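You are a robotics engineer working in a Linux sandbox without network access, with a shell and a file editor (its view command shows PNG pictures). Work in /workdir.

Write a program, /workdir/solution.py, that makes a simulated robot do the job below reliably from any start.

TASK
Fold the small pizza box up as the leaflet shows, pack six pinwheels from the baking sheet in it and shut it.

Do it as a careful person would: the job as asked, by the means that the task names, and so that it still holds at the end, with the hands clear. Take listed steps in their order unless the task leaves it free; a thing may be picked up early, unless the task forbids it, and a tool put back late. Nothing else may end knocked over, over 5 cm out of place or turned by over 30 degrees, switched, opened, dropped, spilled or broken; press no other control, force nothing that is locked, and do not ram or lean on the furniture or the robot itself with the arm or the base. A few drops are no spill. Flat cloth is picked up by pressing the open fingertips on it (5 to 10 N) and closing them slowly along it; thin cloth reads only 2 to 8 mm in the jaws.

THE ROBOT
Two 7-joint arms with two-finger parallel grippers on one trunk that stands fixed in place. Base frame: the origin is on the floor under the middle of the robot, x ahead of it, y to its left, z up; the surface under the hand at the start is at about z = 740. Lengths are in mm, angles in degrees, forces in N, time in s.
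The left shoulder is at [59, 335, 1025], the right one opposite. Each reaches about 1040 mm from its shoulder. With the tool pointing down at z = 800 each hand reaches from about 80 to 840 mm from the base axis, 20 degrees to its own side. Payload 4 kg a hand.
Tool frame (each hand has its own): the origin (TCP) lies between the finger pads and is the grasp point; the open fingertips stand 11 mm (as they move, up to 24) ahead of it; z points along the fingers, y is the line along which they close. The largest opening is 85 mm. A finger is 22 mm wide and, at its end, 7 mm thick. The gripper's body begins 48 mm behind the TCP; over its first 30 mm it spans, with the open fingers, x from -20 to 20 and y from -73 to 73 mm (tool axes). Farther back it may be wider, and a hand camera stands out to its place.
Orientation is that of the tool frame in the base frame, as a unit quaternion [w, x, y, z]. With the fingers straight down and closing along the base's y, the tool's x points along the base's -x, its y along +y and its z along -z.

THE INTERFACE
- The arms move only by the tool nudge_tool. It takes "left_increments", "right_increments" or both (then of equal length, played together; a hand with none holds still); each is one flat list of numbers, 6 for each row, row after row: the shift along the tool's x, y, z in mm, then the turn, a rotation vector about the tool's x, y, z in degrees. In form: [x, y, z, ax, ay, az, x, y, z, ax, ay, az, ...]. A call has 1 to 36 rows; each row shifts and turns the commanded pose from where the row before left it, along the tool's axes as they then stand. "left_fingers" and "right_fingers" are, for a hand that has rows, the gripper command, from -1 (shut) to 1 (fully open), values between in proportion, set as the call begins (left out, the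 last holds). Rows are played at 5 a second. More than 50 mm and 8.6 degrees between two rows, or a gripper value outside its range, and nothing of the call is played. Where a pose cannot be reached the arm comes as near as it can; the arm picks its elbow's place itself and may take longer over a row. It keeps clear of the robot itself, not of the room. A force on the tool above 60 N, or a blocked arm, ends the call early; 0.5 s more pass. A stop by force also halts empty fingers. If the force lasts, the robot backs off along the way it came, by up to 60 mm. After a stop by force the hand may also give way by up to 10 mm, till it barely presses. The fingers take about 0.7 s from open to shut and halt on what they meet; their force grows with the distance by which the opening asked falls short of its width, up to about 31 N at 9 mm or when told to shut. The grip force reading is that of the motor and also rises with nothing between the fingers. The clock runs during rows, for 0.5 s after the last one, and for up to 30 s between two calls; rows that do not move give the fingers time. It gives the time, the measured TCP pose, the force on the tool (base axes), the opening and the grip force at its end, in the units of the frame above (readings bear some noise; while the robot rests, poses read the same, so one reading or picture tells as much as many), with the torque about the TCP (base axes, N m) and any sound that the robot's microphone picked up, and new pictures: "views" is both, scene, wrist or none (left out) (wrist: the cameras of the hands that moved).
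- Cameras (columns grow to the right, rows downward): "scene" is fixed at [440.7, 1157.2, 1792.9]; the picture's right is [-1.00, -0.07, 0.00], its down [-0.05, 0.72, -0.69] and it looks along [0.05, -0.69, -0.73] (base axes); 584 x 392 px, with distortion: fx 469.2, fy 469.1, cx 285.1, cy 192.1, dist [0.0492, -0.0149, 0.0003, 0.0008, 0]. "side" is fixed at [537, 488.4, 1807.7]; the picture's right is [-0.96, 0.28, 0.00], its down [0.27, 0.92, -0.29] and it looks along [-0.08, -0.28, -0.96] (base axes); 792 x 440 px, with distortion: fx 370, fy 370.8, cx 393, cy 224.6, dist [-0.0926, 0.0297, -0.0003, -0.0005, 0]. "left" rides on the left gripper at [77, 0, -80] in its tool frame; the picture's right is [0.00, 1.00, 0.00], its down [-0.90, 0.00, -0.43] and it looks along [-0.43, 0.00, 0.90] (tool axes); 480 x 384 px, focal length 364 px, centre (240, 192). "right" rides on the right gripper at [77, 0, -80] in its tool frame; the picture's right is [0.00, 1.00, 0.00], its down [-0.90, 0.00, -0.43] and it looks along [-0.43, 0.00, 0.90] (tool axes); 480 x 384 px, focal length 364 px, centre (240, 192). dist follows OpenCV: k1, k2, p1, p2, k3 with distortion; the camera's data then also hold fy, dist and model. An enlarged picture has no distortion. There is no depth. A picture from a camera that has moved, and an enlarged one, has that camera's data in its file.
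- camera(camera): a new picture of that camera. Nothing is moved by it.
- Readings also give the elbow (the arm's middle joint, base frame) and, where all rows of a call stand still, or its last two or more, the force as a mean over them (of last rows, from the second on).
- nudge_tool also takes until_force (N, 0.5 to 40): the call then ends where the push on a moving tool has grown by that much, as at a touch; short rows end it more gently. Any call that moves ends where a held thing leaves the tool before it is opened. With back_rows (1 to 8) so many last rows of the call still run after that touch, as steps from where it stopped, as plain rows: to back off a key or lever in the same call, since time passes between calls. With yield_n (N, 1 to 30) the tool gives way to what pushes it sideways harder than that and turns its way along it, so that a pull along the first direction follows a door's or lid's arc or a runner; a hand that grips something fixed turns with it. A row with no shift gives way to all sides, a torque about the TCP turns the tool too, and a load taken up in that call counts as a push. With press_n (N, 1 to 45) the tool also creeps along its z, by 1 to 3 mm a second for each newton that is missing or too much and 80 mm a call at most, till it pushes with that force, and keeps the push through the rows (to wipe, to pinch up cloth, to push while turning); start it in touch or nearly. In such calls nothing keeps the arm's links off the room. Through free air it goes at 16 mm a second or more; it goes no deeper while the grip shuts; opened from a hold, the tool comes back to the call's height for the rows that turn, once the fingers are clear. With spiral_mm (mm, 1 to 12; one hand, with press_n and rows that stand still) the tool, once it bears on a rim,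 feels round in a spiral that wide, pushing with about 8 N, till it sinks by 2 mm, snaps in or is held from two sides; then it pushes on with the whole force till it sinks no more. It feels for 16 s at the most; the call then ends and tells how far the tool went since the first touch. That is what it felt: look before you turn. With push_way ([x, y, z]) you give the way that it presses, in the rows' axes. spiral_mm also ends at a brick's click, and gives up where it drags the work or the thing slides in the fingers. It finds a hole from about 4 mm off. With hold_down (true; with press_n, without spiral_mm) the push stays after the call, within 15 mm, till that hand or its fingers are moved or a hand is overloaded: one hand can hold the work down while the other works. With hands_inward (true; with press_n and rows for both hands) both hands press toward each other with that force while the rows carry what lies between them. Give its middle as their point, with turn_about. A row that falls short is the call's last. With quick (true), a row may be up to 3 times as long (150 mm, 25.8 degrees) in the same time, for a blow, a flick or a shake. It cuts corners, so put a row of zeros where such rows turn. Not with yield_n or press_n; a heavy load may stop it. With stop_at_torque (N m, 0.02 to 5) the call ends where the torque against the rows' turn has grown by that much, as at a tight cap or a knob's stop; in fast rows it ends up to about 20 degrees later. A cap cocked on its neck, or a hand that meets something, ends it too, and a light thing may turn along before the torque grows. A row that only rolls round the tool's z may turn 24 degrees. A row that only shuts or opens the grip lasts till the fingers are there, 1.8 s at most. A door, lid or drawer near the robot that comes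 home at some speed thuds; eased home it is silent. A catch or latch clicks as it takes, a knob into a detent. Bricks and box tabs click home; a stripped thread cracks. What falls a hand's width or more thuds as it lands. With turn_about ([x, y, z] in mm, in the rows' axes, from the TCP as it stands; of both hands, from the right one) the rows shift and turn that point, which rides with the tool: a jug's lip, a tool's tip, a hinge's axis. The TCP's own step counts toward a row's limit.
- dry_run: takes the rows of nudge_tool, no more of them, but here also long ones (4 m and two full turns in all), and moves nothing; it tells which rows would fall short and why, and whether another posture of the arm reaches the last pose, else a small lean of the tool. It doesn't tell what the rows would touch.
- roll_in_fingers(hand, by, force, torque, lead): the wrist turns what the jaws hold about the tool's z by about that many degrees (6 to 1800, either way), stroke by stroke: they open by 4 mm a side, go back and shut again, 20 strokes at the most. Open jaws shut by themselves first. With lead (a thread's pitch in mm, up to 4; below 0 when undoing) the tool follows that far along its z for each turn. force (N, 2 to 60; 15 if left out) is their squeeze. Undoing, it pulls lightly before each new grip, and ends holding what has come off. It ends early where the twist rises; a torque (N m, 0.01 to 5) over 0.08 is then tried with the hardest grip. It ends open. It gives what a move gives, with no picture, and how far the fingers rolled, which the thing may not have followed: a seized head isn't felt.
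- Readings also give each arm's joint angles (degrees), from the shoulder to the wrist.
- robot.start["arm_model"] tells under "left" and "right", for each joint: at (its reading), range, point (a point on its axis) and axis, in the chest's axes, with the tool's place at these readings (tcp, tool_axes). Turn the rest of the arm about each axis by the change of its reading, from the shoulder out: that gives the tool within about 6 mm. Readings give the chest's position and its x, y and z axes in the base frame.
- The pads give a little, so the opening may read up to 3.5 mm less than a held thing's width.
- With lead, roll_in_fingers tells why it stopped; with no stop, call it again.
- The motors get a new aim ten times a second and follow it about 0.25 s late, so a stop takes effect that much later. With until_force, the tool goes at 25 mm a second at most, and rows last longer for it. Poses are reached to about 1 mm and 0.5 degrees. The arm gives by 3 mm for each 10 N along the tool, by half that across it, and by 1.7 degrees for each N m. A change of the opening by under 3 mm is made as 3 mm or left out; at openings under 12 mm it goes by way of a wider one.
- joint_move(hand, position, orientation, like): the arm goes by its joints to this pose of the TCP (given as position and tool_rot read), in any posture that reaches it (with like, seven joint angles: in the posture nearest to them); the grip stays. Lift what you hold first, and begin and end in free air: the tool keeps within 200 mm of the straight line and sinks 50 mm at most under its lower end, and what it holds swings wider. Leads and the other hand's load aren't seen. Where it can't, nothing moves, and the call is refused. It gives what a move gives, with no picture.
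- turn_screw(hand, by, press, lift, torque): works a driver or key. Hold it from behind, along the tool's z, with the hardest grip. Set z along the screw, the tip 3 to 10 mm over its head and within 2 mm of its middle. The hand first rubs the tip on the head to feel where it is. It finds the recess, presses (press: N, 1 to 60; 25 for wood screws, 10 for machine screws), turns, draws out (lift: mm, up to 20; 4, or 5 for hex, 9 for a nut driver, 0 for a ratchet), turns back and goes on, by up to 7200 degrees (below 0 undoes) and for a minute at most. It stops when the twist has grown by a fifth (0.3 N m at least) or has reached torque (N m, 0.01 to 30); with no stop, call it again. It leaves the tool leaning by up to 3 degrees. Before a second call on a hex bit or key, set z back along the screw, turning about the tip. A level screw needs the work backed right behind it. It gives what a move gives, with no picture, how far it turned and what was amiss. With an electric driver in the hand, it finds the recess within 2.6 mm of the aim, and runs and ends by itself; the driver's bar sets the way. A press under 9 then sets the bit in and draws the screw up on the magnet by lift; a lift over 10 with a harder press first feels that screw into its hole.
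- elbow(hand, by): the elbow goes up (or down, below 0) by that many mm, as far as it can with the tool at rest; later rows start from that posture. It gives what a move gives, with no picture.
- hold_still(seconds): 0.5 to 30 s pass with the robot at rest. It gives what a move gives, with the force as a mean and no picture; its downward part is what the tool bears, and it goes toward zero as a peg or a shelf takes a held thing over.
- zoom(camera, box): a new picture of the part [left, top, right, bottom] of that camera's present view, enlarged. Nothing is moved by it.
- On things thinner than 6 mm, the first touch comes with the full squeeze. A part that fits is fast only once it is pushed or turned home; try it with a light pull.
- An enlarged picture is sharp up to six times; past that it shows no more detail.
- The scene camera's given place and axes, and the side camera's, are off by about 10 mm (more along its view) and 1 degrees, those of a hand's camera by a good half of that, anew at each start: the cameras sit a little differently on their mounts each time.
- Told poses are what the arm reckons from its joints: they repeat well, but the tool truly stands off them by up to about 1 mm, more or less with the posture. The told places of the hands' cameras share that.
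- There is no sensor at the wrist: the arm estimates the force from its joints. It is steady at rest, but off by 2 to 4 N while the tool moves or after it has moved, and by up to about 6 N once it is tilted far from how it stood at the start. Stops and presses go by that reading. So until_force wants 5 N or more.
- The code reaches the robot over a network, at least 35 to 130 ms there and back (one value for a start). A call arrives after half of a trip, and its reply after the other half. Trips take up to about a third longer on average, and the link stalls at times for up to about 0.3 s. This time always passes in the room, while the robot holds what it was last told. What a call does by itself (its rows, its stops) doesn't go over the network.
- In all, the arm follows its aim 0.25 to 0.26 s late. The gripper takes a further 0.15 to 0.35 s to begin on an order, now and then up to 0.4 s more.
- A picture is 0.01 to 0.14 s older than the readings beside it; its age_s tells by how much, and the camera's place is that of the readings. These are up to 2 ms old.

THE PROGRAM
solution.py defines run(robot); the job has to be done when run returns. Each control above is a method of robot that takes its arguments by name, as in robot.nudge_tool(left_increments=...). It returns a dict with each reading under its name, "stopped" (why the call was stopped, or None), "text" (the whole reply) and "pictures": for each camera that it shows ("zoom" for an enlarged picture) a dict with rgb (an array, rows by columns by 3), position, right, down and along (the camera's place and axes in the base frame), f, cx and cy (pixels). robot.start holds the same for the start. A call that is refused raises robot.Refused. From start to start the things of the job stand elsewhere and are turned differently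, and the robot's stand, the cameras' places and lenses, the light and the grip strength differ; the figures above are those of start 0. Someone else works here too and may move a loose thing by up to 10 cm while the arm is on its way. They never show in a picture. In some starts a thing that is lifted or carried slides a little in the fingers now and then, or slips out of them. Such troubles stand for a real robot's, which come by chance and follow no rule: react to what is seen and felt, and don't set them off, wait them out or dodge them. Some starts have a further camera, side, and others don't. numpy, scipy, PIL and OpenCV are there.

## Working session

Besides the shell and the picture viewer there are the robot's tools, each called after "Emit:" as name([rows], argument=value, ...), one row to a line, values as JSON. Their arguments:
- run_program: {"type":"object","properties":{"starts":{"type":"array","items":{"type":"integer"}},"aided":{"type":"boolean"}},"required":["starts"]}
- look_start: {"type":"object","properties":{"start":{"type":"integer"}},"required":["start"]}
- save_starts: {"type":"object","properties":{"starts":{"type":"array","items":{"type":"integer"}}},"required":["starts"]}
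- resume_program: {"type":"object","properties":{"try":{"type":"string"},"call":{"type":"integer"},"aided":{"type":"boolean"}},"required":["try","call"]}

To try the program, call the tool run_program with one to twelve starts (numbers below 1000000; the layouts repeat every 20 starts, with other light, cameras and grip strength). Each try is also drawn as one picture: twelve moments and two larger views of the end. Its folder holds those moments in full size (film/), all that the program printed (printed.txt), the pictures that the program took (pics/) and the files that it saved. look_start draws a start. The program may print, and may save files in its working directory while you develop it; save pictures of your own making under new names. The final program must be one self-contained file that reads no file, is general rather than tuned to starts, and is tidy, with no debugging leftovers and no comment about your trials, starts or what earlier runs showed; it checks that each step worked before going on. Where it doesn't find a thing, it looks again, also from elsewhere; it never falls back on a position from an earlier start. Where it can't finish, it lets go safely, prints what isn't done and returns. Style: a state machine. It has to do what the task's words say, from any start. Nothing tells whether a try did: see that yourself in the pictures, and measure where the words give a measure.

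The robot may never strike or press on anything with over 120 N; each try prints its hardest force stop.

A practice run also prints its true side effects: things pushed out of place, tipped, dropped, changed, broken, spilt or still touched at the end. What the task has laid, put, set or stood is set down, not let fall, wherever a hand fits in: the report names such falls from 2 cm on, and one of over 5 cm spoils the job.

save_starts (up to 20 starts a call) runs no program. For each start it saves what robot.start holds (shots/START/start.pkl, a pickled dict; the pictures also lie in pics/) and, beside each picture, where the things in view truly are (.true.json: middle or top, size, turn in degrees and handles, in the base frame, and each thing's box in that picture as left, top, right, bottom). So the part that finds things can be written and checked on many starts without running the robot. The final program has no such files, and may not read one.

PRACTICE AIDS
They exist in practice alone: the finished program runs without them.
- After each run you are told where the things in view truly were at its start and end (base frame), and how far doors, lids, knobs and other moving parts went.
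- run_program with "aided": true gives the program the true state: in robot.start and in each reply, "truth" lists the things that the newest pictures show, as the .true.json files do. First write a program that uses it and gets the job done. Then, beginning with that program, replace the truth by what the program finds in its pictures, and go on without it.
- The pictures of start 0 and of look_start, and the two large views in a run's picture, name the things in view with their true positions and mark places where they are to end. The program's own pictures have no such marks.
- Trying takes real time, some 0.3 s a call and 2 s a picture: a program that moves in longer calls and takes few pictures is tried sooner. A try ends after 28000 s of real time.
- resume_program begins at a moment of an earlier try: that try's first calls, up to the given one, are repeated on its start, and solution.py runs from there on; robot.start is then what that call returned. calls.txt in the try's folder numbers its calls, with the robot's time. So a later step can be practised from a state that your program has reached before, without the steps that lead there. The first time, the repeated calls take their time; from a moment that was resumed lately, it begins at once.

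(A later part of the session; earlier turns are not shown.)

```bash
cd /workdir && cat src/p1b_table.py src/p1c_food.py src/p2_hands.py
```

```text
# ---------------------------------------------------------------- seeing the table

MAP_CORNER, MAP_SHAPE, MAP_STEP = vec(120, -300), (160, 240), 5.0


def room_on_table(views, box):
    """A map of the distance to whatever is neither bare table nor blank, and the x of the table's near edge."""
    cells = MAP_CORNER + MAP_STEP * np.indices(MAP_SHAPE).reshape(2, -1).T
    points = np.column_stack([cells, np.full(len(cells), box.frame.z)])
    bare = np.zeros(len(cells), bool)
    for view in views:
        pixels = view.project(points)
        red, green, blue = read(view.rgb, pixels).T
        bare |= view.shows(pixels) & (green > 1.07 * red) & (green > blue) & (green > 20)
    bare = cv2.morphologyEx(bare.reshape(MAP_SHAPE).astype(np.uint8), cv2.MORPH_OPEN, np.ones((3, 3)))
    flat = box.frame.local(points)[:, :2]
    blank = np.any([inside(flat, panel.outline) for panel in BLANK.values()], axis=0).reshape(MAP_SHAPE)
    blank = cv2.dilate(blank.astype(np.uint8), np.ones((3, 3)))
    edge = np.argmax(bare.sum(axis=1) >= 8)
    blank[:edge] = 0
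    free = cv2.morphologyEx(bare | blank, cv2.MORPH_CLOSE, np.ones((3, 3)))
    room = cv2.distanceTransform(free, cv2.DIST_L2, 3) - cv2.distanceTransform(1 - free, cv2.DIST_L2, 3)
    return MAP_STEP * room, MAP_CORNER[0] + MAP_STEP * edge


OUTLINE_NEEDS = np.column_stack([EDGE_POINT[::6, :2], np.full(len(EDGE_POINT[::6]), 8)])
WORK_NEEDS = np.array([(-165, 0, 12), (-146, -150, 5), (-146, 150, 5), (-135, 320, 0), (-80, 384, 5), (80, 384, 10),
                       *[(u, -207, 18) for u in range(-90, 91, 30)], (0, -220, 20), (146, -156, 18),
                       *[(175, v, 30) for v in range(-160, 161, 40)], *[(150, v, 25) for v in range(200, 341, 35)]])


def crowding(room, frame, needs):
    """How far the room falls short of the needs: rows of (u, v, clearance) in this frame."""
    cells = (frame.world(needs * vec(1, 1, 0))[:, :2] - MAP_CORNER) / MAP_STEP
    lack = np.maximum(needs[:, 2] - read(room, cells[:, ::-1] + 0.5), 0)
    return (lack.max() / 4) ** 2 + np.sum((lack / 12) ** 2)


def place_cost(room, frame):
    """How badly the blank would lie here, for the arms' reach and for the room that the hands need."""
    awkward = ((frame.x - 455) / 30) ** 2 + ((frame.y - 185) / 45) ** 2 + (frame.yaw / 5) ** 2
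    return awkward + crowding(room, frame, WORK_NEEDS)


def places(yaws):
    return (Frame(x, y, yaw) for x in range(380, 601, 5) for y in range(80, 331, 10) for yaw in yaws)


def best_place(room):
    return min(places(range(-12, 13, 3)), key=lambda frame: place_cost(room, frame))


def turning_place(room, start, goal):
    """A place on the way at which the blank has room to turn to the goal's yaw."""
    def cost(frame):
        ways = [math.hypot(frame.x - end.x, frame.y - end.y) for end in (start, goal)]
        return (ways[0] / 60 + ways[1] / 90 + ((frame.x - 470) / 60) ** 2
                + max(crowding(room, replace(frame, yaw=yaw), OUTLINE_NEEDS)
                      for yaw in np.linspace(start.yaw, goal.yaw, 4)))

    return min([start, *places([start.yaw])], key=cost)


# ---------------------------------------------------------------- seeing the pinwheels

PINWHEEL_HEIGHT, PINWHEEL_RADIUS = 23.0, 22.0
SHEET_FLOOR, BOX_FLOOR = 4.0, 3.0
PINWHEEL_Z = SHEET_FLOOR + PINWHEEL_HEIGHT / 2


def patch(middle, half, step):
    """A level square of points around this one."""
    offsets = step * (np.indices((2 * half + 1,) * 2).transpose(1, 2, 0) - half)
    return middle + np.dstack([offsets, np.zeros(offsets.shape[:2])])


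def dough_at(view, points):
    red, green, blue = np.moveaxis(read(view.rgb, view.project(points)), -1, 0)
    return (red > 1.6 * blue + 4) & (red > 1.12 * green)


def shows_spiral(view, middle):
    """Whether the pinwheel's upper face bears the red spiral; its underside is plain."""
    red, green, _ = np.moveaxis(read(view.rgb, view.project(patch(middle + 11 * UP, 10, 1.0))), -1, 0)
    return np.std(green / (red + 1)) > 0.035


def find_pinwheels(view, table_edge):
    """The middles of the round orange things on the table."""
    step = 1.5
    grid = patch(view.ground(view.centre, TABLE_Z + PINWHEEL_Z), 200, step)
    dough = cv2.morphologyEx(dough_at(view, grid).astype(np.uint8), cv2.MORPH_CLOSE, np.ones((3, 3)))
    depth = step * cv2.distanceTransform(dough, cv2.DIST_L2, 5) * (grid[..., 0] > table_edge)
    found = []
    while depth.max() > 0.7 * PINWHEEL_RADIUS:
        peak = np.unravel_index(depth.argmax(), depth.shape)
        middle, radius = grid[peak], depth[peak]
        depth[np.linalg.norm(grid - middle, axis=2) < 1.5 * radius] = 0
        for _ in range(3):
            apart = np.linalg.norm(grid - middle, axis=2)
            middle = grid[(apart < PINWHEEL_RADIUS + 5) & (dough > 0)].mean(axis=0)
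        if (radius < 1.35 * PINWHEEL_RADIUS and dough[abs(apart - PINWHEEL_RADIUS - 8) < 1].mean() < 0.55
                and view.shows(view.project(grid[apart < 14])).all()):
            found.append(middle)
    return found


# ---------------------------------------------------------------- moving the hands

TCP, TIP = vec(0, 0, 0), vec(0, 0, 24)      # points of the tool: its origin, and the tip of the shut fingers
WIDE = 85.0
DOWN = np.diag([-1.0, 1.0, -1.0])
HOME = {LEFT: ([480, 300, 1080], [10, 28, -27, 74, 12, 80, 143]),         # the TCP's place and the joint angles
        RIGHT: ([480, -330, 1060], [-38, 35, -72, 84, 35, 83, 145])}


def orientation(attitude):
    return turned((-attitude[1], attitude[0], 0)) @ about_z(attitude[2]) @ DOWN


def attitude_of(rotation, near_roll):
    back = -rotation[:, 2]
    level = math.hypot(back[0], back[1])
    lean = back[:2] * math.degrees(math.atan2(level, back[2])) / max(level, 1e-9)
    rolled = turned((lean[1], -lean[0], 0)) @ rotation @ DOWN
    return vec(*lean, near_roll + wrapped(math.degrees(math.atan2(rolled[1, 0], rolled[0, 0])) - near_roll))


def pose_along(point, forward, camera_side, near_roll):
    """The pose whose fingers point `forward`, with the camera toward `camera_side`."""
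    z = unit(forward)
    x = unit(camera_side - z * (camera_side @ z))
    return vec(*point, *attitude_of(np.column_stack([x, np.cross(z, x), z]), near_roll))


def shifted(pose, du=0.0, dv=0.0, dz=0.0):
    return vec(*pose) + vec(du, dv, dz, 0, 0, 0)


def tip_depth(gap):
    """How far the fingertips stand ahead of the TCP: they swing on an arc as they open."""
    return 24 - 0.935 * (56.9 - math.sqrt(57.15 ** 2 - (gap / 2 - 4.9) ** 2))


def pad_edge(gap, roll, toward):
    """The inner edge of the fingertip that stands on this side, as a point of the tool."""
    return vec(0, gap / 2 * np.sign((about_z(roll) @ V)[:2] @ toward), tip_depth(gap))


class Hands:
    """Moves both arms by poses given in `frame`, and keeps track of where they were sent."""

    def __init__(self, robot):
        self.robot, self.reply, self.frame = robot, robot.start, Frame()
        self.aim, self.holding, self.clicks = {}, set(), 0
        for hand in (LEFT, RIGHT):
            self.sync(hand, 0.0)

    def call(self, control, **arguments):
        try:
            reply = getattr(self.robot, control)(**arguments)
        except self.robot.Refused as refusal:
            raise Trouble(f"the robot refused a call ({refusal})") from None
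        self.clicks += str(reply.get("heard")).count("click")
        self.reply = {**self.reply, **reply}
        return reply

    # readings

    def tool(self, hand):
        w, x, y, z = self.reply[hand + "_tool_rot"]
        return vec(*self.reply[hand + "_position"]), Rotation.from_quat([x, y, z, w]).as_matrix()

    def measured(self, hand, point=TIP):
        position, rotation = self.tool(hand)
        return self.frame.local(position + rotation @ point)

    def force(self, hand):
        return vec(*self.reply[hand + "_force"]) @ about_z(self.frame.yaw)

    def gap(self, hand):
        return self.reply[hand + "_finger_gap"]

    def squeeze(self, hand):
        return self.reply[hand + "_finger_force"]

    def pose(self, hand, point=TIP):
        """The pose to which the hand was last sent."""
        position, attitude = self.aim[hand]
        return vec(*self.frame.local(position + orientation(attitude) @ point),
                   *(vec(*attitude[:2], 0) @ about_z(self.frame.yaw))[:2], attitude[2] - self.frame.yaw)

    def sync(self, hand, near_roll=None):
        """Take the measured pose as the commanded one, as after a stop or a press."""
        position, rotation = self.tool(hand)
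        self.aim[hand] = position, attitude_of(rotation, self.aim[hand][1][2] if near_roll is None else near_roll)

    def balls(self):
        """Balls that cover both arms."""
        balls = []
        for hand, sy in ((LEFT, 1), (RIGHT, -1)):
            position, rotation = self.tool(hand)
            half, depth = self.gap(hand) / 2, tip_depth(self.gap(hand))
            parts = [((0, 0, -z), 48) for z in range(75, 311, 30)]
            for s in (-1, 1):
                parts += [((0, s * (half + 4), depth - 6), 14), ((0, s * (half + 7), depth - 22), 16),
                          ((0, s * (half + 14), depth - 42), 22), ((0, s * (30 + half / 3), -50), 28)]
            balls += [(position + rotation @ vec(*at), radius) for at, radius in parts]
            balls.append((position + rotation @ vec(77, 0, -100), 32))
            wrist, elbow = position - 310 * rotation[:, 2], vec(*self.reply[hand + "_elbow"])
            for a, b in ((wrist, elbow), (elbow, vec(59, sy * 335, 1025))):
                balls += [(a + (b - a) * k / 8, 68) for k in range(9)]
        return balls

    # moves

    def rows(self, start, poses, point, step, turn):
        """Aims, each within a row of the last, that carry the tool's point straight through the poses."""
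        at, attitude = start[0] + orientation(start[1]) @ point, start[1]
        aims = []
        for pose in poses:
            goal = self.frame.world(pose[:3])
            final = about_z(self.frame.yaw) @ vec(*pose[3:5], 0) + vec(0, 0, pose[5] + self.frame.yaw)
            swing = 1.03 * np.linalg.norm(final - attitude)
            way = np.linalg.norm(goal - at) + math.radians(swing) * np.linalg.norm(point) / 2
            count = max(1, math.ceil(max(way / step, swing / turn)))
            for k in range(1, count + 1):
                between = attitude + (final - attitude) * k / count
                aims.append((at + (goal - at) * k / count - orientation(between) @ point, between))
            at, attitude = goal, final
        return aims

    def play(self, paths, gaps=None, contact=False, **options):
        """Play the aims of one or both hands.  Without `contact` they must be reached."""
        paths = {hand: list(path) for hand, path in paths.items()}
        options.update({hand + "_fingers": gap / 42.5 - 1 for hand, gap in (gaps or {}).items()})
        while any(paths.values()):
            count = min(36, max(map(len, paths.values())))
            for hand, path in paths.items():
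                options[hand + "_increments"] = self.increments(hand, path, count)
            stopped = self.call("nudge_tool", **options)["stopped"]
            if stopped:
                paths = self.after_stop(paths, stopped, options)
            else:
                paths = {hand: path[count:] for hand, path in paths.items()}
        for hand in paths:
            if not contact and np.linalg.norm(self.aim[hand][0] - self.tool(hand)[0]) > 15:
                raise Trouble(f"the {hand} hand did not get where it was sent")

    def increments(self, hand, path, count):
        numbers = []
        for k in range(count):
            position, rotation = self.aim[hand][0], orientation(self.aim[hand][1])
            self.aim[hand] = path[min(k, len(path) - 1)] if path else self.aim[hand]
            numbers += list((self.aim[hand][0] - position) @ rotation)
            numbers += list(Rotation.from_matrix(rotation.T @ orientation(self.aim[hand][1])).as_rotvec(degrees=True))
        return [float(number) for number in numbers]

    def after_stop(self, paths, why, options):
        """What is left to play after a call was stopped."""
        for hand in paths:
            self.sync(hand)
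        if "held thing left" in why:
            row = int(re.search(r"row (\d+)", why).group(1))
            left = {}
            for hand, path in paths.items():
                rest = path[min(row, len(path) - 1):] or [self.aim[hand]]
                left[hand] = [tuple(a + (b - a) * k / 3 for a, b in zip(self.aim[hand], rest[0]))
                              for k in (1, 2)] + rest
            return left
        if "until_force" not in options or "passed its limit" in why:
            raise Trouble(why)
        return {hand: [] for hand in paths}

    def go_home(self, hand):
        """Take up the posture whose range of wrist roll the strokes count on."""
        position, joints = HOME[hand]
        self.call("joint_move", hand=hand, position=position, orientation=[0, 0, 1, 0], like=joints)
        self.sync(hand, 0.0)

    def move(self, hand, *poses, point=TIP, step=40, turn=8, gap=None, **options):
        self.play({hand: self.rows(self.aim[hand], poses, point, step, turn)},
                  None if gap is None else {hand: gap}, **options)

    def move_both(self, *pairs, step=10, turn=5):
        """Move the TCPs of both hands in step through (left, right) poses."""
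        paths, ends = {LEFT: [], RIGHT: []}, dict(self.aim)
        for pair in pairs:
            parts = {hand: self.rows(ends[hand], [pose], TCP, step, turn) for hand, pose in zip(paths, pair)}
            count = max(map(len, parts.values()))
            for hand, part in parts.items():
                paths[hand] += [tuple(a + (b - a) * k / count for a, b in zip(ends[hand], part[-1]))
                                for k in range(1, count + 1)]
                ends[hand] = part[-1]
        self.play(paths)

    def stay(self, hand, rows, **options):
        self.play({hand: [self.aim[hand]] * rows}, contact=True, **options)

    def grip(self, hand, gap, rows=4):
        self.stay(hand, rows, gaps={hand: gap})

    def release(self, hand, gap):
        self.grip(hand, gap)
        self.sync(hand)

    def wait(self, seconds):
        self.call("hold_still", seconds=seconds)

    def way(self, hand, direction):
        """A direction of the frame in the tool's axes."""
        return [float(x) for x in about_z(self.frame.yaw) @ vec(*direction) @ orientation(self.aim[hand][1])]

    def touch(self, hand, point=TIP, depth=15):
        """Go down till the point touches; gives its height there."""
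        position, attitude = self.aim[hand]
        self.move(hand, shifted(self.pose(hand, point), dz=-depth), point=point, step=1.5, until_force=6)
        if not self.reply["stopped"]:
            raise Trouble(f"the {hand} hand felt nothing under it")
        self.aim[hand] = vec(*position[:2], self.aim[hand][0][2]), attitude
        return self.pose(hand, point)[2]

    def hold_down(self, hand, pose, force):
        """Press the shut fingers on the card at this pose and leave them there."""
        self.move(hand, shifted(pose, dz=130), gap=0)
        self.move(hand, shifted(pose, dz=10), step=20)
        self.touch(hand, depth=22)
        self.holding.add(hand)
        self.stay(hand, 10, press_n=force, hold_down=True, push_way=self.way(hand, -UP))

    def lift(self, hand, height):
        """Rise straight up, out of any press, till the fingertips are at least this high."""
        if hand in self.holding:
            self.holding.discard(hand)
            self.move(hand, shifted(self.pose(hand), dz=60), step=15, contact=True)
            self.sync(hand)
        pose = self.pose(hand)
        if pose[2] < height:
            self.move(hand, shifted(pose, dz=height - pose[2]), step=30)
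```

```bash
cd /workdir && cat src/p3_fold.py
```

```text
# ---------------------------------------------------------------- placing the blank

def slide_blank(hands, shift):
    """Draw the blank along under the left fingertips, which lag a little."""
    spot = vec(0, 70, 3, 0, 0, 180)
    hands.move(LEFT, shifted(spot, dz=60), gap=0)
    hands.move(LEFT, shifted(spot, dz=10), step=25)
    spot[2] = hands.touch(LEFT, depth=22)
    hands.holding.add(LEFT)
    hands.move(LEFT, shifted(spot, *(1.1 * shift + 4 * unit(shift))), step=5, contact=True, press_n=12)
    hands.lift(LEFT, 130)


def turn_blank(hands, angle):
    """Push the end of the flap sideways: the blank swings about a point near the middle of its floor."""
    su, pivot = (NEAR if angle < 0 else FAR), vec(0, -20, 0)
    lean = 22 if su == NEAR else 0

    def at(a, off, z):
        point = pivot + about_z(a) @ (vec(su * (88 + off), 367, z) - pivot)
        return vec(*point, lean * cos(a), lean * sin(a), 270 + a)

    hands.move(LEFT, at(0, 12, 110), gap=0)
    hands.move(LEFT, at(0, 12, 12), step=25)
    z = hands.touch(LEFT, depth=20) - 0.5
    hands.move(LEFT, *[at(a, 0, z) for a in np.linspace(0, angle, 8)], step=8, contact=True)
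    hands.move(LEFT, at(angle, 8, z + 6), at(angle, 8, 130), step=30)


# ---------------------------------------------------------------- folding strokes

def scoop(hands, hand, edge, outward, roll, push, rise, gap=60, clear=8):
    """Lift a flat edge off the table: press a pad against it and draw it up by friction.

    The other hand must hold the blank down.  Tells whether the edge came along.
    """
    edge, outward = vec(*edge), vec(*outward)
    point = pad_edge(gap, roll, outward)

    def at(distance, z):
        return vec(*(edge + distance * outward), z, *(5 * outward), roll)

    def resistance():
        return hands.force(hand)[:2] @ outward

    def beyond():
        return (hands.measured(hand, point)[:2] - edge) @ outward

    hands.move(hand, at(clear, 110), point=point, gap=gap)
    hands.move(hand, at(clear, 7), point=point, step=20)
    table = hands.touch(hand, point)
    hands.move(hand, at(2, table - 1.5), point=point, step=2, contact=True)
    for force in (9, push):
        hands.stay(hand, 6, press_n=force, push_way=hands.way(hand, (*(-0.97 * outward), -0.25)))
    caught = beyond() > -12 and resistance() > push - 6
    if caught:
        hands.move(hand, shifted(hands.pose(hand, point), dz=rise + 3), point=point, step=1.2, contact=True,
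                   press_n=push, push_way=hands.way(hand, (*-outward, 0)))
    back = max(8 - beyond(), 0) * outward + 0.35 * resistance() * outward
    hands.move(hand, shifted(hands.pose(hand, point), *back, 0 if caught else 10), point=point, step=8, contact=True)
    hands.sync(hand)
    return caught


def overfold(hands, hand, hinge, outward, length, roll, angle, lean, dwell, first=12):
    """Slip a fingertip under a raised edge and fold its panel to `angle`, so that the crease takes a set."""
    hinge, outward, lean, gap = vec(*hinge), vec(*outward), vec(*lean), 60
    point = pad_edge(gap, roll, outward)

    def at(distance, z, leaning=0.0):
        return vec(*(hinge + distance * outward), z, *(5 * outward + leaning * lean), roll)

    def bearing(a):
        leaning = np.clip((a - 70) / 50, 0, 1)
        if a < 80:
            return at(length * cos(a) + HALF_CARD * sin(a) - 5 * (80 - a) / 70,
                      max(2, HALF_CARD + length * sin(a) - 12), leaning)
        return at((length - 12) * cos(a) + HALF_CARD * sin(a),
                  (length - 12) * sin(a) + HALF_CARD * (1 - cos(a)), leaning)

    if hands.pose(hand)[2] > 100:
        hands.move(hand, at(length + 8, 110), point=point, gap=gap)
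    hands.move(hand, at(length + 8, 15), point=point, step=20, gap=gap)
    hands.move(hand, at(length + 8, 2), *map(bearing, [*range(first, angle, 7), angle]),
               point=point, step=8, contact=True)
    hands.wait(dwell)
    hands.move(hand, *map(bearing, range(angle - 12, int(0.55 * angle) - 12, -12)), point=point, step=12)
    clear = shifted(hands.pose(hand, point), *(4 * outward))
    hands.move(hand, clear, shifted(clear, dz=70), point=point)


def fold_ear(hands, hand, su, sv, attitude, side_angle, angle, dwell):
    """Circle the hinge of a standing side's ear with the shut fingers."""
    hinge = vec(su * (SIDE_HINGE + 28 * cos(side_angle) / sin(side_angle)), sv * EAR_HINGE)

    def at(a, off=0, z=16):
        along, outward = vec(-su * sin(a), sv * cos(a)), vec(su * cos(a), sv * sin(a))
        wide, thick = abs(outward @ about_z(attitude[2])[:2, :2])
        half = max(11 * wide + 6.5 * thick, 6.5 * wide + 13 * thick)
        return vec(*(hinge + 40 * along + (HALF_CARD + half + off) * outward), z, *attitude)

    hands.move(hand, at(0, 8, 110), gap=0)
    hands.move(hand, at(0, 8), step=25)
    hands.move(hand, *map(at, [*range(0, angle, 10), angle]), step=9)
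    hands.wait(dwell)
    hands.move(hand, *map(at, range(angle - 15, 70, -15)), at(75, 3), at(75, 3, 100), step=16)


def straighten_side(hands, su):
    """Push a side past upright again: folding its ear draws it outward."""
    def at(distance, z):
        return vec(su * (SIDE_HINGE + distance), -70, z, 0, -5, -90)

    hands.move(RIGHT, at(28, 100), at(28, 38), at(12, 38), step=10)
    hands.wait(1)
    hands.move(RIGHT, at(28, 38), at(28, 100), step=15)


def front_finger(gap):
    return pad_edge(gap, 0, vec(0, -1))


def at_front(v, z, lean):
    return vec(0, v, z, 0, lean, 0)


def raise_front_wall(hands):
    """Slip one finger under the front wall and stand it up; the other finger ends over the inner wall."""
    point, poses = front_finger(76), []
    for a in range(10, 90, 6):
        lean = min(45, 10 + 0.7 * max(0, a - 20))
        corner = vec(0, FRONT_HINGE, HALF_CARD) + 50 * heading(180 - a) + HALF_CARD * heading(270 - a)
        _, v, z = corner - 13 * heading(180 - max(a, 90 - lean)) + 4 * max(0, 1 - a / 60) * V
        poses.append(at_front(v, max(3, z), -lean))
    hands.move(RIGHT, at_front(-162, 20, -10), point=point, step=15, gap=76)
    hands.move(RIGHT, at_front(-160, 3, -10), *poses, at_front(-103, 37, -45), point=point, step=8)


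def roll_inner_wall(hands):
    """Astride the front wall, roll the inner wall over the ears and down to the floor."""
    for gap in (62, 49, 36):
        hands.grip(RIGHT, gap, 3)
        hands.move(RIGHT, at_front(-103, 37, -45), point=front_finger(gap), step=4)
    hands.move(RIGHT, *[at_front(-103.5, z, lean) for z, lean in ((36, -37), (35, -29), (31, -21), (27, -11), (25, 0))],
               point=front_finger(36), step=3, turn=3)
    hands.grip(RIGHT, 27, 3)
    hands.move(RIGHT, at_front(-103.5, 23, 0), at_front(-109, 23, 12), point=front_finger(27), turn=2)
    hands.grip(RIGHT, 0)
    for lean in (12, 8, 4, 0, -4):
        hands.move(RIGHT, at_front(-103.5 - 0.46 * max(lean, 0), 23, lean), point=front_finger(hands.gap(RIGHT)),
                   turn=1.5, contact=True)
        if lean < 12 and hands.gap(RIGHT) < 11:
            return
    raise Trouble("the inner wall did not go down")


def seat_tabs(hands):
    """Pinch the double wall and rock the hand, so that the inner pad draws the tabs into their slots."""
    point = front_finger(9.2)
    hands.release(RIGHT, 16)
    hands.move(RIGHT, at_front(-103.5, 19, 0), point=point, turn=3)
    hands.grip(RIGHT, 0, 5)
    hands.move(RIGHT, *[at_front(-103.5 - 0.3 * lean, 17, lean) for lean in (5, 10, 15)],
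               point=point, turn=1.5, contact=True)
    hands.move(RIGHT, at_front(-103.5, 19, 0), point=point, turn=2, contact=True)


PINCH_Z = 23.0


def pinch_front(hands, hand, roll):
    """Take the locked front wall between the pads."""
    pose = vec(0, DOUBLE_WALL, PINCH_Z, 0, 0, roll)
    hands.move(hand, shifted(pose, dz=75), gap=36)
    hands.move(hand, pose, step=15)
    hands.grip(hand, 0, 5)
    if not 6 < hands.gap(hand) < 13:
        raise Trouble("the front wall is not between the fingers")


def tip_tray(hands, slide):
    """Holding the front wall, stand the tray on its back edge: this folds the back wall, with the lid lying flat."""
    most = 88

    def at(tilt, moved):
        hinge = vec(0, BACK_HINGE - moved, HALF_CARD - 0.08 * min(tilt, 10))
        point = hinge - (BACK_HINGE - DOUBLE_WALL) * heading(-tilt) + (PINCH_Z - HALF_CARD) * heading(90 - tilt)
        return vec(*point, 0, tilt, 180)

    hands.move(LEFT, *[at(tilt, slide * tilt / most) for tilt in range(2, most + 1, 2)], step=10)
    hands.wait(4)
    hands.move(LEFT, *[at(tilt, slide) for tilt in range(most - 4, -1, -4)], step=16)


def lid_axes(wall, lid=0.0):
    """The lid's hinge, the way along the lid and the way out of its inner face."""
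    return vec(0, BACK_HINGE, HALF_CARD) + WALL_HEIGHT * heading(wall), heading(wall + lid), heading(wall + lid + 90)


def twist_in_fork(hands, at, angle, dwell):
    """Turn the nearly shut fingers, a panel between them, along at(a), and let it spring back."""
    hands.grip(LEFT, 6, 5)
    hands.move(LEFT, *[at(a, a / angle) for a in range(12, angle + 1, 6)], turn=6)
    hands.wait(dwell)
    rest = int(0.55 * angle)
    hands.move(LEFT, *[at(a, (a - rest) / (angle - rest)) for a in range(angle - 8, rest, -8)])
    hands.release(LEFT, 22)
    return rest


def fold_wing(hands, su, slope):
    """Fold a wing of the open lid, which rests at this slope."""
    roll = 180 if su == FAR else 0

    def at(a, lifted, along=150, out=27):
        hinge, length, face = lid_axes(slope + 11 * min(1, 3 * lifted))
        wing, tilt = su * cos(a) * U + sin(a) * face, 0.375 * a
        point = hinge + su * WING_HINGE * U + along * length + out * wing
        return pose_along(point, -cos(tilt) * length - sin(tilt) * wing, wing, roll - su * a)

    start = at(0, 0, 250)
    hands.move(LEFT, vec(*start[:2], 300, 0, 30, roll), start, gap=70)
    hands.move(LEFT, at(0, 0, 155), step=20)
    end = at(twist_in_fork(hands, at, 126, 5), 0, 210, 67)
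    hands.move(LEFT, end, vec(*end[:2], 300, 0, 30, end[5]))


def fold_flap(hands, slope):
    """Fold the flap of the open lid, which rests at this slope."""
    def at(a, lowered, out=11):
        hinge, length, face = lid_axes(slope - 5 * min(1, 1.3 * lowered))
        flap = cos(a) * length + sin(a) * face
        return pose_along(hinge + LID_LENGTH * length + out * flap, -flap, U, 180)

    start = at(10, 0, 80)
    hands.move(LEFT, vec(*start[:2], 300, 0, 30, 180), start, gap=70)
    hands.move(LEFT, at(10, 0, 16), step=20)
    hands.move(LEFT, at(twist_in_fork(hands, at, 120, 5), 0, 110))


# ---------------------------------------------------------------- packing

SPOTS = [(u, v) for v in (38, -30) for u in (55, 0, -55)]
GRASP_Z, HOVER_Z, OVER_WALL_Z = 32.0, 85.0, 92.0          # heights of the TCP


def reaching_lean(frame, *points):
    """The lean toward the robot with which the right hand reaches all these points."""
    farthest = max(np.linalg.norm(frame.world((*point[:2], 0))[:2] - vec(59, -335)) for point in points)
    return -float(np.clip((farthest - 650) / 3.5, 0, 20))


def free_roll(middle, others):
    """The roll at which the fingers fit best between other pinwheels and the box's walls."""
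    def room(roll):
        fingers = [middle[:2] + (about_z(roll) @ vec(x, y, 0))[:2] for x in (-11, 11) for y in (-38, 38)]
        return min(8, *[np.linalg.norm(f - other[:2]) - PINWHEEL_RADIUS for f in fingers for other in others],
                   *[abs(abs(f).max() - 98) - 12 for f in fingers])

    return max((0, -30, -60, -90, -120, -150), key=room)


def apart(a, b):
    return math.hypot(a[0] - b[0], a[1] - b[1])


def grip_gently(hands):
    """Close on soft food, a little more each time, till the fingers bear with a few newtons."""
    gap = 43.4
    while gap > 38:
        hands.grip(RIGHT, gap + 5, 2)
        hands.grip(RIGHT, gap, 3)
        if hands.squeeze(RIGHT) > 2.7:
            return
        gap -= min(1.1, (4.2 - hands.squeeze(RIGHT)) / 3.4)


def holds_food(hands):
    return hands.squeeze(RIGHT) > 0.6


# ---------------------------------------------------------------- shutting

def astride_corner(su, raised, lean, along, out=0.0, behind=0.0, gap=60):
    """One finger behind the lid, which is raised by this angle, and the other outside its wing."""
    hinge, length, face = lid_axes(min(raised, 90), max(raised - 90, 0))
    attitude = vec(*lean, 235 if su == FAR else -55)
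    rotation = orientation(attitude)
    sy = np.sign(su * rotation[0, 1])
    inner, outer = ([rotation @ vec(x, side * gap / 2, tip_depth(gap)) for x in (-11, 11)] for side in (-sy, sy))
    inner, outer = max(inner, key=lambda p: p @ face), min(outer, key=lambda p: su * p[0])
    point = hinge + along * length - (HALF_CARD + behind) * face - inner
    depth = (point + outer - hinge) @ face + behind
    point[0] = su * (WING_HINGE + HALF_CARD - depth * sin(7) + out) - outer[0]
    return vec(*point, *attitude)


def astride_flap(lid, flap, out=0.0, above=0.0, gap=36):
    """One finger on the lid and the other in front of its flap."""
    hinge, length, face = lid_axes(90, lid)
    attitude = vec(0, -15, 0)
    inner, outer = (orientation(attitude) @ vec(0, side * gap / 2, tip_depth(gap)) for side in (1, -1))
    front = sin(flap) * length - cos(flap) * face
    v, z = np.linalg.solve([face[1:], front[1:]], [(hinge - inner) @ face - HALF_CARD - above,
                                                   (hinge + LID_LENGTH * length - outer) @ front + HALF_CARD + out])
    return vec(0, v, z, *attitude)


def on_lid(lid, u, along, attitude):
    """The shut fingers resting on the lid."""
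    hinge, length, face = lid_axes(90, lid)
    rotation = orientation(attitude)
    corner = max(rotation @ vec(x, y, 0) @ face for x in (-11, 11) for y in (-6.5, 6.5))
    return vec(*(hinge + u * U + along * length - (HALF_CARD + corner) * face - rotation @ TIP), *attitude)


def raise_lid(hands, slope):
    """Reach under the open lid with the left hand and stand it up."""
    start = astride_corner(FAR, slope, (0, 55), 250, 30, 32)
    hands.move(LEFT, vec(100, 330, 300, 0, 20, 200), vec(*start[:2], 260, *start[3:]), start, point=TCP, gap=60)
    hands.move(LEFT, astride_corner(FAR, slope, (0, 55), 158, 30, 32), point=TCP, step=20)
    hands.move(LEFT, *[astride_corner(FAR, a, (8 * (a - 30) / 70, min(55, 81.6 - 0.72 * a)), 158, 22)
                       for a in np.linspace(slope + 1, 94, 17)], point=TCP, step=15)


def guide_wings(hands):
    """With a hand on each corner of the standing lid, press the wings in and lead them inside the sides."""
    def both(raised, out=0.0):
        k = np.clip((raised - 102) / 40, 0, 1)
        return (astride_corner(FAR, raised, (8, 8 - 8 * k), 158 - 30 * k, out),
                astride_corner(NEAR, raised, (-8, -14 - 10 * k), 158 - 30 * k, out))

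    hands.move(RIGHT, vec(-150, 60, 330, -8, -14, -55), astride_corner(NEAR, 94, (-8, -14), 250, 25, 12),
               point=TCP, gap=60)
    hands.move(RIGHT, astride_corner(NEAR, 94, (-8, -14), 158, 25, 12), point=TCP, step=20)
    hands.move_both(both(94, 22), both(94), step=5)
    hands.move_both(*map(both, range(96, 151, 3)), both(150, 12))


def keep_lid_down(hands):
    """Change the left hand's grip for one fingertip on the lid, then take the right hand off."""
    pose = on_lid(66, 40, 75, (8, 12, 270))
    hands.move(LEFT, shifted(hands.pose(LEFT), 5, 20, 60))
    hands.move(LEFT, shifted(pose, 0, 15, 50), shifted(pose, 0, 5, 10), point=TCP, gap=0)
    hands.move(LEFT, pose, point=TCP, step=3)
    hands.move(RIGHT, shifted(hands.pose(RIGHT), -5, 10, 70))


def take_flap(hands):
    """Set the right hand astride the lid's front edge, and the left behind the box so that it cannot slide."""
    start = astride_flap(62, 104, 12, 8)
    hands.move(RIGHT, shifted(start, 0, -10, 30), start, point=TCP, step=15, gap=36)
    hands.move(RIGHT, astride_flap(66, 104, 10), astride_flap(70, 104, 8), point=TCP, step=5)
    hands.move(LEFT, shifted(hands.pose(LEFT), 0, 20, 40), vec(0, 130, 100, 0, 0, 270))
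    hands.move(LEFT, vec(0, 130, 30, 0, 0, 270), vec(0, 115, 30, 0, 0, 270),
               point=vec(0, 0, tip_depth(70)), step=20, gap=70)


def tuck_flap(hands):
    """Bend the flap in and lower the lid, so that the flap goes down behind the front wall."""
    hands.move(RIGHT, astride_flap(70, 106, -6), point=TCP, step=3)
    for lid in (74, 78, 80, 82):
        hands.move(RIGHT, astride_flap(lid, 139 - lid / 2, -6), point=TCP, step=3)
        if hands.force(RIGHT)[2] > 14:
            raise Trouble("the flap stands on the front wall")
    hands.move(RIGHT, astride_flap(83, 95, 2), point=TCP, step=3)
    hands.move(RIGHT, astride_flap(83, 95, 2, 25), point=TCP, step=6)


def press_lid(hands):
    hands.move(RIGHT, vec(0, -60, 110, 0, 0, 0), gap=0)
    for lid in (80, 86, 88, 90, 91, 92):
        hands.move(RIGHT, on_lid(lid, 0, 165, (0, 0, 0)), point=TCP, step=4)
        if hands.force(RIGHT)[2] > 12:
            break
    hands.wait(8)
    hands.lift(RIGHT, 130)
```

```bash
cd /workdir && cat src/p4_job.py
```

```text
# ---------------------------------------------------------------- the job

SIDES = (FAR, NEAR)
LID_PANELS = ["back wall", "lid", "flap", wing_name(NEAR), wing_name(FAR)]
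FRONT_PANELS = ["front wall", "wall top", "inner wall"]
OVER_LID = vec(0, 260, 370, 0, -10, 270)
BEHIND_TRAY = vec(0, 170, 290, 0, 5, 270)
LOCKED = {"front wall": 89.5, "wall top": 79.5, "inner wall": 100.0,
          **{side_name(su): 88.8 for su in SIDES}, **{ear_name(su, -1): 89.6 for su in SIDES}}


class Job:
    """A state machine.  Each state does a step, checks it and names the next state.

    A state that raises Trouble is entered again after the hands have let go;
    it measures what is done already and does only the rest.
    """

    TRIES = 4

    def __init__(self, robot):
        self.hands = Hands(robot)
        self.errors = {LEFT: np.zeros(7), RIGHT: np.zeros(7)}
        self.box = Box(Frame(430, 200))
        self.room, self.table_edge, self.sheet, self.filled = None, 0.0, None, []

    def run(self, state="find_blank"):
        failures = 0
        while state != "done":
            try:
                state, failures = getattr(self, state)(), 0
            except Trouble as trouble:
                failures += 1
                print(f"{state}: {trouble}")
                self.let_go()
                if failures == self.TRIES:
                    print(f"Not done: {state.replace('_', ' ')} and the steps after it.")
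                    return
        print("The box is folded, packed with six pinwheels and shut.")

    def let_go(self):
        """Open both hands a little and take them up, as far as that goes."""
        for hand in (LEFT, RIGHT):
            try:
                if hand not in self.hands.holding:
                    self.hands.release(hand, min(WIDE, self.hands.gap(hand) + 20))
                self.hands.lift(hand, 280)
            except Trouble as trouble:
                print(f"letting go: {trouble}")

    def park(self, hand):
        """Take a hand out of the other's way."""
        self.hands.lift(hand, 130)
        roll = self.hands.pose(hand)[5]
        self.hands.move(hand, vec(0, 300, 330, 5, 10, roll) if hand == LEFT else vec(-20, -330, 260, 0, -10, roll))

    # looking

    def believe(self, box):
        self.box, self.hands.frame = box, box.frame

    def picture(self, hand):
        self.hands.stay(hand, 1)
        shot = self.hands.call("camera", camera=hand)["pictures"][hand]
        return View(shot, self.errors[hand], self.hands.balls())

    def picture_from(self, hand, pose):
        self.hands.lift(hand, 130)
        self.hands.move(hand, pose, gap=WIDE)
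        return self.picture(hand)

    def sight(self, views, unsure):
        """Fit the box to the pictures; `unsure` gives, for some lists of panels, the first one's likely angles."""
        best = None
        for lost in (False, True):
            box = search(views[-1], self.box, 135, 36) if lost else self.box
            loose = {name: 2.0 for name, angle in box.angles.items() if angle and angle != LOCKED.get(name)}
            box = fit(views, box, loose, reaches=(12, 8, 5)).box
            for names, (low, high) in unsure:
                box = box.having({names[0]: scan_angle(views, box, names, np.arange(low, high + 1, 2.0))})
                loose[names[0]] = 5.0
            seen = fit(views, box, loose, reaches=(8, 5, 3, 3, 2))
            if best is None or seen.share > best.share:
                best = seen
            if best.good and best.share > 0.75:
                break
        return best

    def look(self, hand, pose, *unsure):
        """Find the box again, and the angles of the panels in `unsure`; looks from elsewhere if need be."""
        views = []
        for du, dv, dz in ((0, 0, 0), (-40, -30, 30), (30, 20, 50)):
            views.append(self.picture_from(hand, shifted(pose, du, dv, dz)))
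            seen = self.sight(views[-2:], unsure)
            if seen.good and all(max(seen.panel_shares.get(name, 0) for name in names) > 0.4 for names, _ in unsure):
                self.believe(seen.box)
                return views[-1]
        raise Trouble("the box could not be made out")

    def calibrate(self, hand, poses):
        """Picture the flat blank from several sides, and fit its place together with the camera's errors."""
        views = [self.picture_from(hand, pose) for pose in poses]
        self.errors[hand][:] = 0
        seen = fit(views, self.box, cameras=[self.errors[hand]], reaches=(20, 14, 10, 8, 5, 3, 3, 2))
        if min(fit([view], seen.box, reaches=(2,)).share for view in views) < 0.7:
            self.errors[hand][:] = 0
            raise Trouble(f"the {hand} camera's pictures of the blank disagree")
        self.believe(seen.box)
        return views

    # states

    def find_blank(self):
        self.hands.frame = Frame()
        self.hands.move(RIGHT, vec(450, -330, 300, 0, 0, 0))
        for x, y in ((430, 270), (430, 80), (430, 460), (560, 270), (330, 270)):
            view = self.picture_from(LEFT, vec(x, y, 420, 12, 0, 0))
            seen = fit([view], search(view, Box(Frame(x, y - 70)), 220, 60), reaches=(14, 10, 8, 6))
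            if seen.share > 0.45 and seen.spread < 1:
                break
        else:
            raise Trouble("no blank in sight")
        self.believe(seen.box)
        views = [view, *self.calibrate(LEFT, [vec(0, -80, 300, 5, 0, 30), vec(30, 230, 270, 0, 0, 180),
                                              vec(30, 40, 350, 0, 0, 270), vec(20, -60, 230, 0, 0, 180)])]
        self.room, self.table_edge = room_on_table(views, self.box)
        return "place_blank"

    def place_blank(self):
        """Bring the blank to where both arms reach all of it."""
        goal = best_place(self.room)
        for _ in range(8):
            self.look(LEFT, vec(10, 60, 300, 0, 0, 180))
            now = self.box.frame
            if place_cost(self.room, now) < place_cost(self.room, goal) + 1.5:
                return "calibrate_right"
            turn = goal.yaw - now.yaw
            then = turning_place(self.room, now, goal) if abs(turn) > 3 else replace(goal, yaw=now.yaw)
            if abs(turn) > 3 and now.offset(then) < 20:
                turn_blank(self.hands, turn)
                then = replace(now, yaw=goal.yaw)
            else:
                slide_blank(self.hands, now.local((then.x, then.y, 0))[:2])
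            self.believe(Box(then))
        raise Trouble("the blank does not go where it is pushed")

    def calibrate_right(self):
        self.park(LEFT)
        self.calibrate(RIGHT, [vec(-10, -90, 270, 0, -15, -20), vec(-10, -60, 220, 0, -20, -110),
                               vec(20, -100, 250, 0, -12, -190)])
        return "fold_sides"

    def hold_floor(self, hand):
        if hand not in self.hands.holding:
            self.park(LEFT if hand == RIGHT else RIGHT)
            self.hands.lift(hand, 130)
            pose = vec(30, 20, 3, 10, 30, 270) if hand == LEFT else vec(-40, -40, 3, -10, -30, -20)
            self.hands.hold_down(hand, pose, 40)

    def fold_sides(self):
        for su in SIDES:
            hand, holder, roll = (LEFT, RIGHT, 270) if su == FAR else (RIGHT, LEFT, -90)
            name, outward, v = side_name(su), (su, 0), -10 if su == FAR else 0
            over = vec(0, 60, 260, 0, 5, roll) if su == FAR else vec(0, -70, 260, 0, -15, roll)
            unsure = [name, ear_name(su, -1), ear_name(su, 1)], (0, 100)
            self.hold_floor(holder)
            for _ in range(6):
                self.look(hand, over, unsure)
                if self.box.angle(name) > 80:
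                    break
                if self.box.angle(name) < 6:
                    scoop(self.hands, hand, (su * (SIDE_HINGE + SIDE_HEIGHT), v), outward, roll, 16, 28)
                    self.box = self.box.having({name: 10})
                else:
                    overfold(self.hands, hand, (su * SIDE_HINGE, v), outward, SIDE_HEIGHT, roll, 152,
                             (8 * su, 15 * su), 10)
                    self.box = self.box.having({name: 84, ear_name(su, -1): -4, ear_name(su, 1): -4})
            else:
                raise Trouble(f"the {name} does not stand")
        return "fold_front_ears"

    def fold_front_ears(self):
        over = vec(-20, -110, 250, 0, -12, -90)
        self.hold_floor(LEFT)
        for su in (NEAR, FAR):
            name = ear_name(su, -1)
            for angle in (138, 144, 150, None):
                self.look(RIGHT, over, ([name], (-6, 110)))
                if self.box.angle(name) > 72:
                    break
                if angle is None:
                    raise Trouble(f"the {name} does not stay in")
                fold_ear(self.hands, RIGHT, su, -1, (0, -5, -90), self.box.angle(side_name(su)), angle, 7)
                straighten_side(self.hands, su)
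                self.box = self.box.having({name: 80})
        return "fold_front_wall"

    def fold_front_wall(self):
        hands, over = self.hands, vec(0, -150, 230, 0, -10, 0)
        self.hold_floor(LEFT)
        for _ in range(8):
            self.look(RIGHT, over, (FRONT_PANELS[1:], (0, 80)), (FRONT_PANELS, (0, 70)))
            wall, top = self.box.angle("front wall"), self.box.angle("wall top")
            if wall > 8:
                break
            if top < 4:
                scoop(hands, RIGHT, (12, INNER_EDGE), (0, -1), 0, 15, 36)
                self.box = self.box.having({"wall top": 9})
            elif top < 45:
                overfold(hands, RIGHT, (12, TOP_HINGE), (0, -1), TOP_HINGE - INNER_EDGE, 0, 116, (0, -8), 7, first=8)
                self.box = self.box.having({"wall top": 57, "inner wall": 3})
            else:
                scoop(hands, RIGHT, (12, -152.5), (0, -1), 0, 15, 32, gap=76, clear=34)
                self.box = self.box.having({"front wall": 18})
        else:
            raise Trouble("the front wall does not come off the table")
        hands.move(RIGHT, at_front(-162, 110, -10), point=front_finger(76), gap=76)
        raise_front_wall(hands)
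        hands.clicks = 0
        roll_inner_wall(hands)
        for _ in range(3):
            if hands.clicks < 2:
                seat_tabs(hands)
        hands.release(RIGHT, 30)
        if hands.clicks < 2:
            raise Trouble("the tabs did not click home")
        self.box = self.box.having(LOCKED)
        self.look(RIGHT, vec(0, -90, 230, 0, -10, 0))
        return "fold_back_ears"

    def fold_back_ears(self):
        over = vec(10, 120, 250, 5, 5, 270)
        self.hands.lift(LEFT, 130)
        self.look(LEFT, over)
        pinch_front(self.hands, RIGHT, 0)
        for su in SIDES:
            name = ear_name(su, 1)
            for angle in (150, 154, 158, None):
                self.look(LEFT, over, ([name], (-6, 110)))
                if self.box.angle(name) > 80:
                    break
                if angle is None:
                    raise Trouble(f"the {name} does not stay in")
                fold_ear(self.hands, LEFT, su, 1, (10 if su == NEAR else 0, 8, 270), 88.8, angle, 5)
                self.box = self.box.having({name: 87})
        self.hands.release(RIGHT, 36)
        return "fold_back_wall"

    def fold_back_wall(self):
        hands = self.hands
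        self.park(RIGHT)
        self.look(LEFT, vec(10, 0, 260, 0, 0, 180), (LID_PANELS, (0, 60)))
        slide = float(np.clip(self.box.frame.y - 125, 20, 95))
        pinch_front(hands, LEFT, 180)
        tip_tray(hands, slide)
        hands.release(LEFT, 36)
        x, y, _ = self.box.frame.world(-slide * V)
        self.believe(Box(replace(self.box.frame, x=x, y=y), {**self.box.angles, "back wall": 29}))
        hands.lift(LEFT, 300)
        self.look(LEFT, OVER_LID, (LID_PANELS, (0, 60)))
        if self.box.angle("back wall") < 15:
            raise Trouble("the back wall lies flat again")
        return "fold_lid_edges"

    def fold_lid_edges(self):
        self.hands.move(RIGHT, vec(0, DOUBLE_WALL, 150, 0, 0, 0))
        pinch_front(self.hands, RIGHT, 0)
        for name, su in ((wing_name(FAR), FAR), (wing_name(NEAR), NEAR), ("flap", 0)):
            for tried in range(3):
                self.look(LEFT, OVER_LID, ([name], (-6, 100)))
                if self.box.angle(name) > 55:
                    break
                if tried == 2:
                    raise Trouble(f"the {name} does not stay folded")
                slope = self.box.angle("back wall") + self.box.angle("lid")
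                if su:
                    fold_wing(self.hands, su, slope)
                else:
                    fold_flap(self.hands, slope)
                self.box = self.box.having({name: 68})
        self.hands.release(RIGHT, 36)
        self.hands.lift(RIGHT, 130)
        return "pack"

    def pinwheels(self, view):
        return [self.box.frame.local(middle) for middle in find_pinwheels(view, self.table_edge)]

    def loose_pinwheels(self):
        """Seek pinwheels outside the box: first where the last ones were, then all around."""
        places = [(460, -220), (620, -220), (460, -400), (620, -400), (360, -60), (600, -30), (340, 140)]
        for x, y in [self.sheet, *places] if self.sheet else places:
            u, v, _ = self.box.frame.local((x, y, 0))
            seen = self.pinwheels(self.picture_from(RIGHT, vec(u - 60, v, 270, 0, -10 * (y > -100), 0)))
            loose = [middle for middle in seen if abs(middle[:2]).max() > 100]
            if loose:
                self.sheet = tuple(self.box.frame.world(np.mean(loose, axis=0))[:2])
                return loose
        raise Trouble("no more pinwheels in sight")

    def pick(self, middle, spot):
        """Take the pinwheel that was seen at `middle`; tells whether it is in the fingers."""
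        hands, lean, roll = self.hands, reaching_lean(self.box.frame, middle, spot), 0
        for _ in range(4):
            hands.move(RIGHT, vec(*middle[:2], HOVER_Z + 25 * (middle[1] > -170), lean, 0, roll), point=TCP, gap=62)
            aimed, seen = middle, self.pinwheels(self.picture(RIGHT))
            if not seen:
                return False
            middle, *others = sorted(seen, key=lambda each: apart(each, aimed))
            if any(apart(middle, taken) < 12 for taken in self.filled):
                return False
            if apart(middle, aimed) < 12 and roll == free_roll(middle, others + self.filled):
                break
            roll = free_roll(middle, others + self.filled)
        else:
            return False
        grasp = vec(*middle[:2], GRASP_Z, lean, 0, roll)
        hands.move(RIGHT, shifted(grasp, dz=30), grasp, point=TCP, step=15)
        grip_gently(hands)
        hands.move(RIGHT, shifted(grasp, dz=32), point=TCP, step=10)
        return holds_food(hands)

    def put(self, spot):
        """Carry the pinwheel over the front wall and set it down on its spot."""
        hands = self.hands
        pose = hands.pose(RIGHT, TCP)
        low = vec(spot[0], -150, *pose[2:]) if pose[1] < -150 else pose
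        down = vec(*spot, GRASP_Z - SHEET_FLOOR + BOX_FLOOR - 0.3, pose[3], 0, 0)
        over = vec(*spot, OVER_WALL_Z, *down[3:])
        hands.move(RIGHT, low, vec(*low[:2], OVER_WALL_Z, *low[3:]), over, point=TCP, step=20)
        self.look(LEFT, BEHIND_TRAY)
        if holds_food(hands):
            hands.move(RIGHT, over, shifted(down, dz=8), point=TCP, step=15)
        if holds_food(hands):
            hands.move(RIGHT, down, point=TCP, step=4)
            hands.release(RIGHT, 53)
            self.filled.append(spot)

    def pack(self):
        """Set the pinwheels down one by one.  One that has fallen into the box is taken up and set down anew."""
        for _ in range(12):
            self.hands.lift(RIGHT, 130)
            self.hands.move(RIGHT, vec(0, -220, 200, 0, 0, 0))
            view = self.look(LEFT, BEHIND_TRAY)
            covered = [spot for spot in SPOTS
                       if dough_at(view, patch(self.box.frame.world((*spot, PINWHEEL_Z)), 10, 2.0)).mean() > 0.3]
            self.filled = [spot for spot in self.filled if spot in covered]
            if len(self.filled) == len(SPOTS):
                return "shut_wings"
            astray = [middle for middle in self.pinwheels(view) if abs(middle[:2]).max() < 100
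                      and all(apart(middle, spot) > 15 for spot in self.filled)]
            middle = max(astray or self.loose_pinwheels(), key=lambda each: each[1])
            spot = min((spot for spot in SPOTS if spot not in self.filled),
                       key=lambda spot: (spot in covered and apart(spot, middle) > 40,
                                         apart(spot, middle) * len(astray)))
            if self.pick(middle, spot):
                self.put(spot)
        raise Trouble("not all six pinwheels are in the box")

    def shut_wings(self):
        hands = self.hands
        hands.move(RIGHT, vec(-150, -80, 280, -8, -14, -55), point=TCP, gap=60)
        self.look(LEFT, OVER_LID, (LID_PANELS, (0, 60)))
        raise_lid(hands, self.box.angle("back wall") + self.box.angle("lid"))
        guide_wings(hands)
        keep_lid_down(hands)
        self.box = self.box.having({"back wall": 89, "lid": 66, wing_name(NEAR): 95, wing_name(FAR): 95})
        self.look(RIGHT, vec(0, -160, 230, 0, -15, -90), (LID_PANELS[1:], (40, 80)))
        return "shut_flap"

    def shut_flap(self):
        hands = self.hands
        hands.move(RIGHT, vec(0, -110, 190, 0, -15, 0))
        take_flap(hands)
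        tuck_flap(hands)
        press_lid(hands)
        hands.move(LEFT, vec(0, 140, 40, 0, 0, 270), vec(0, 160, 200, 0, 0, 270))
        self.box = self.box.having({"back wall": 90, "lid": 89, "flap": 92})
        return "check"

    def check(self):
        self.park(LEFT)
        self.hands.wait(5)
        self.look(RIGHT, vec(0, -160, 230, 0, -15, -90), (LID_PANELS[1:], (40, 92)))
        self.look(RIGHT, vec(0, -40, 250, 0, -10, 0), (LID_PANELS[1:], (40, 92)))
        self.park(RIGHT)
        return "done"


def run(robot):
    Job(robot).run()
```

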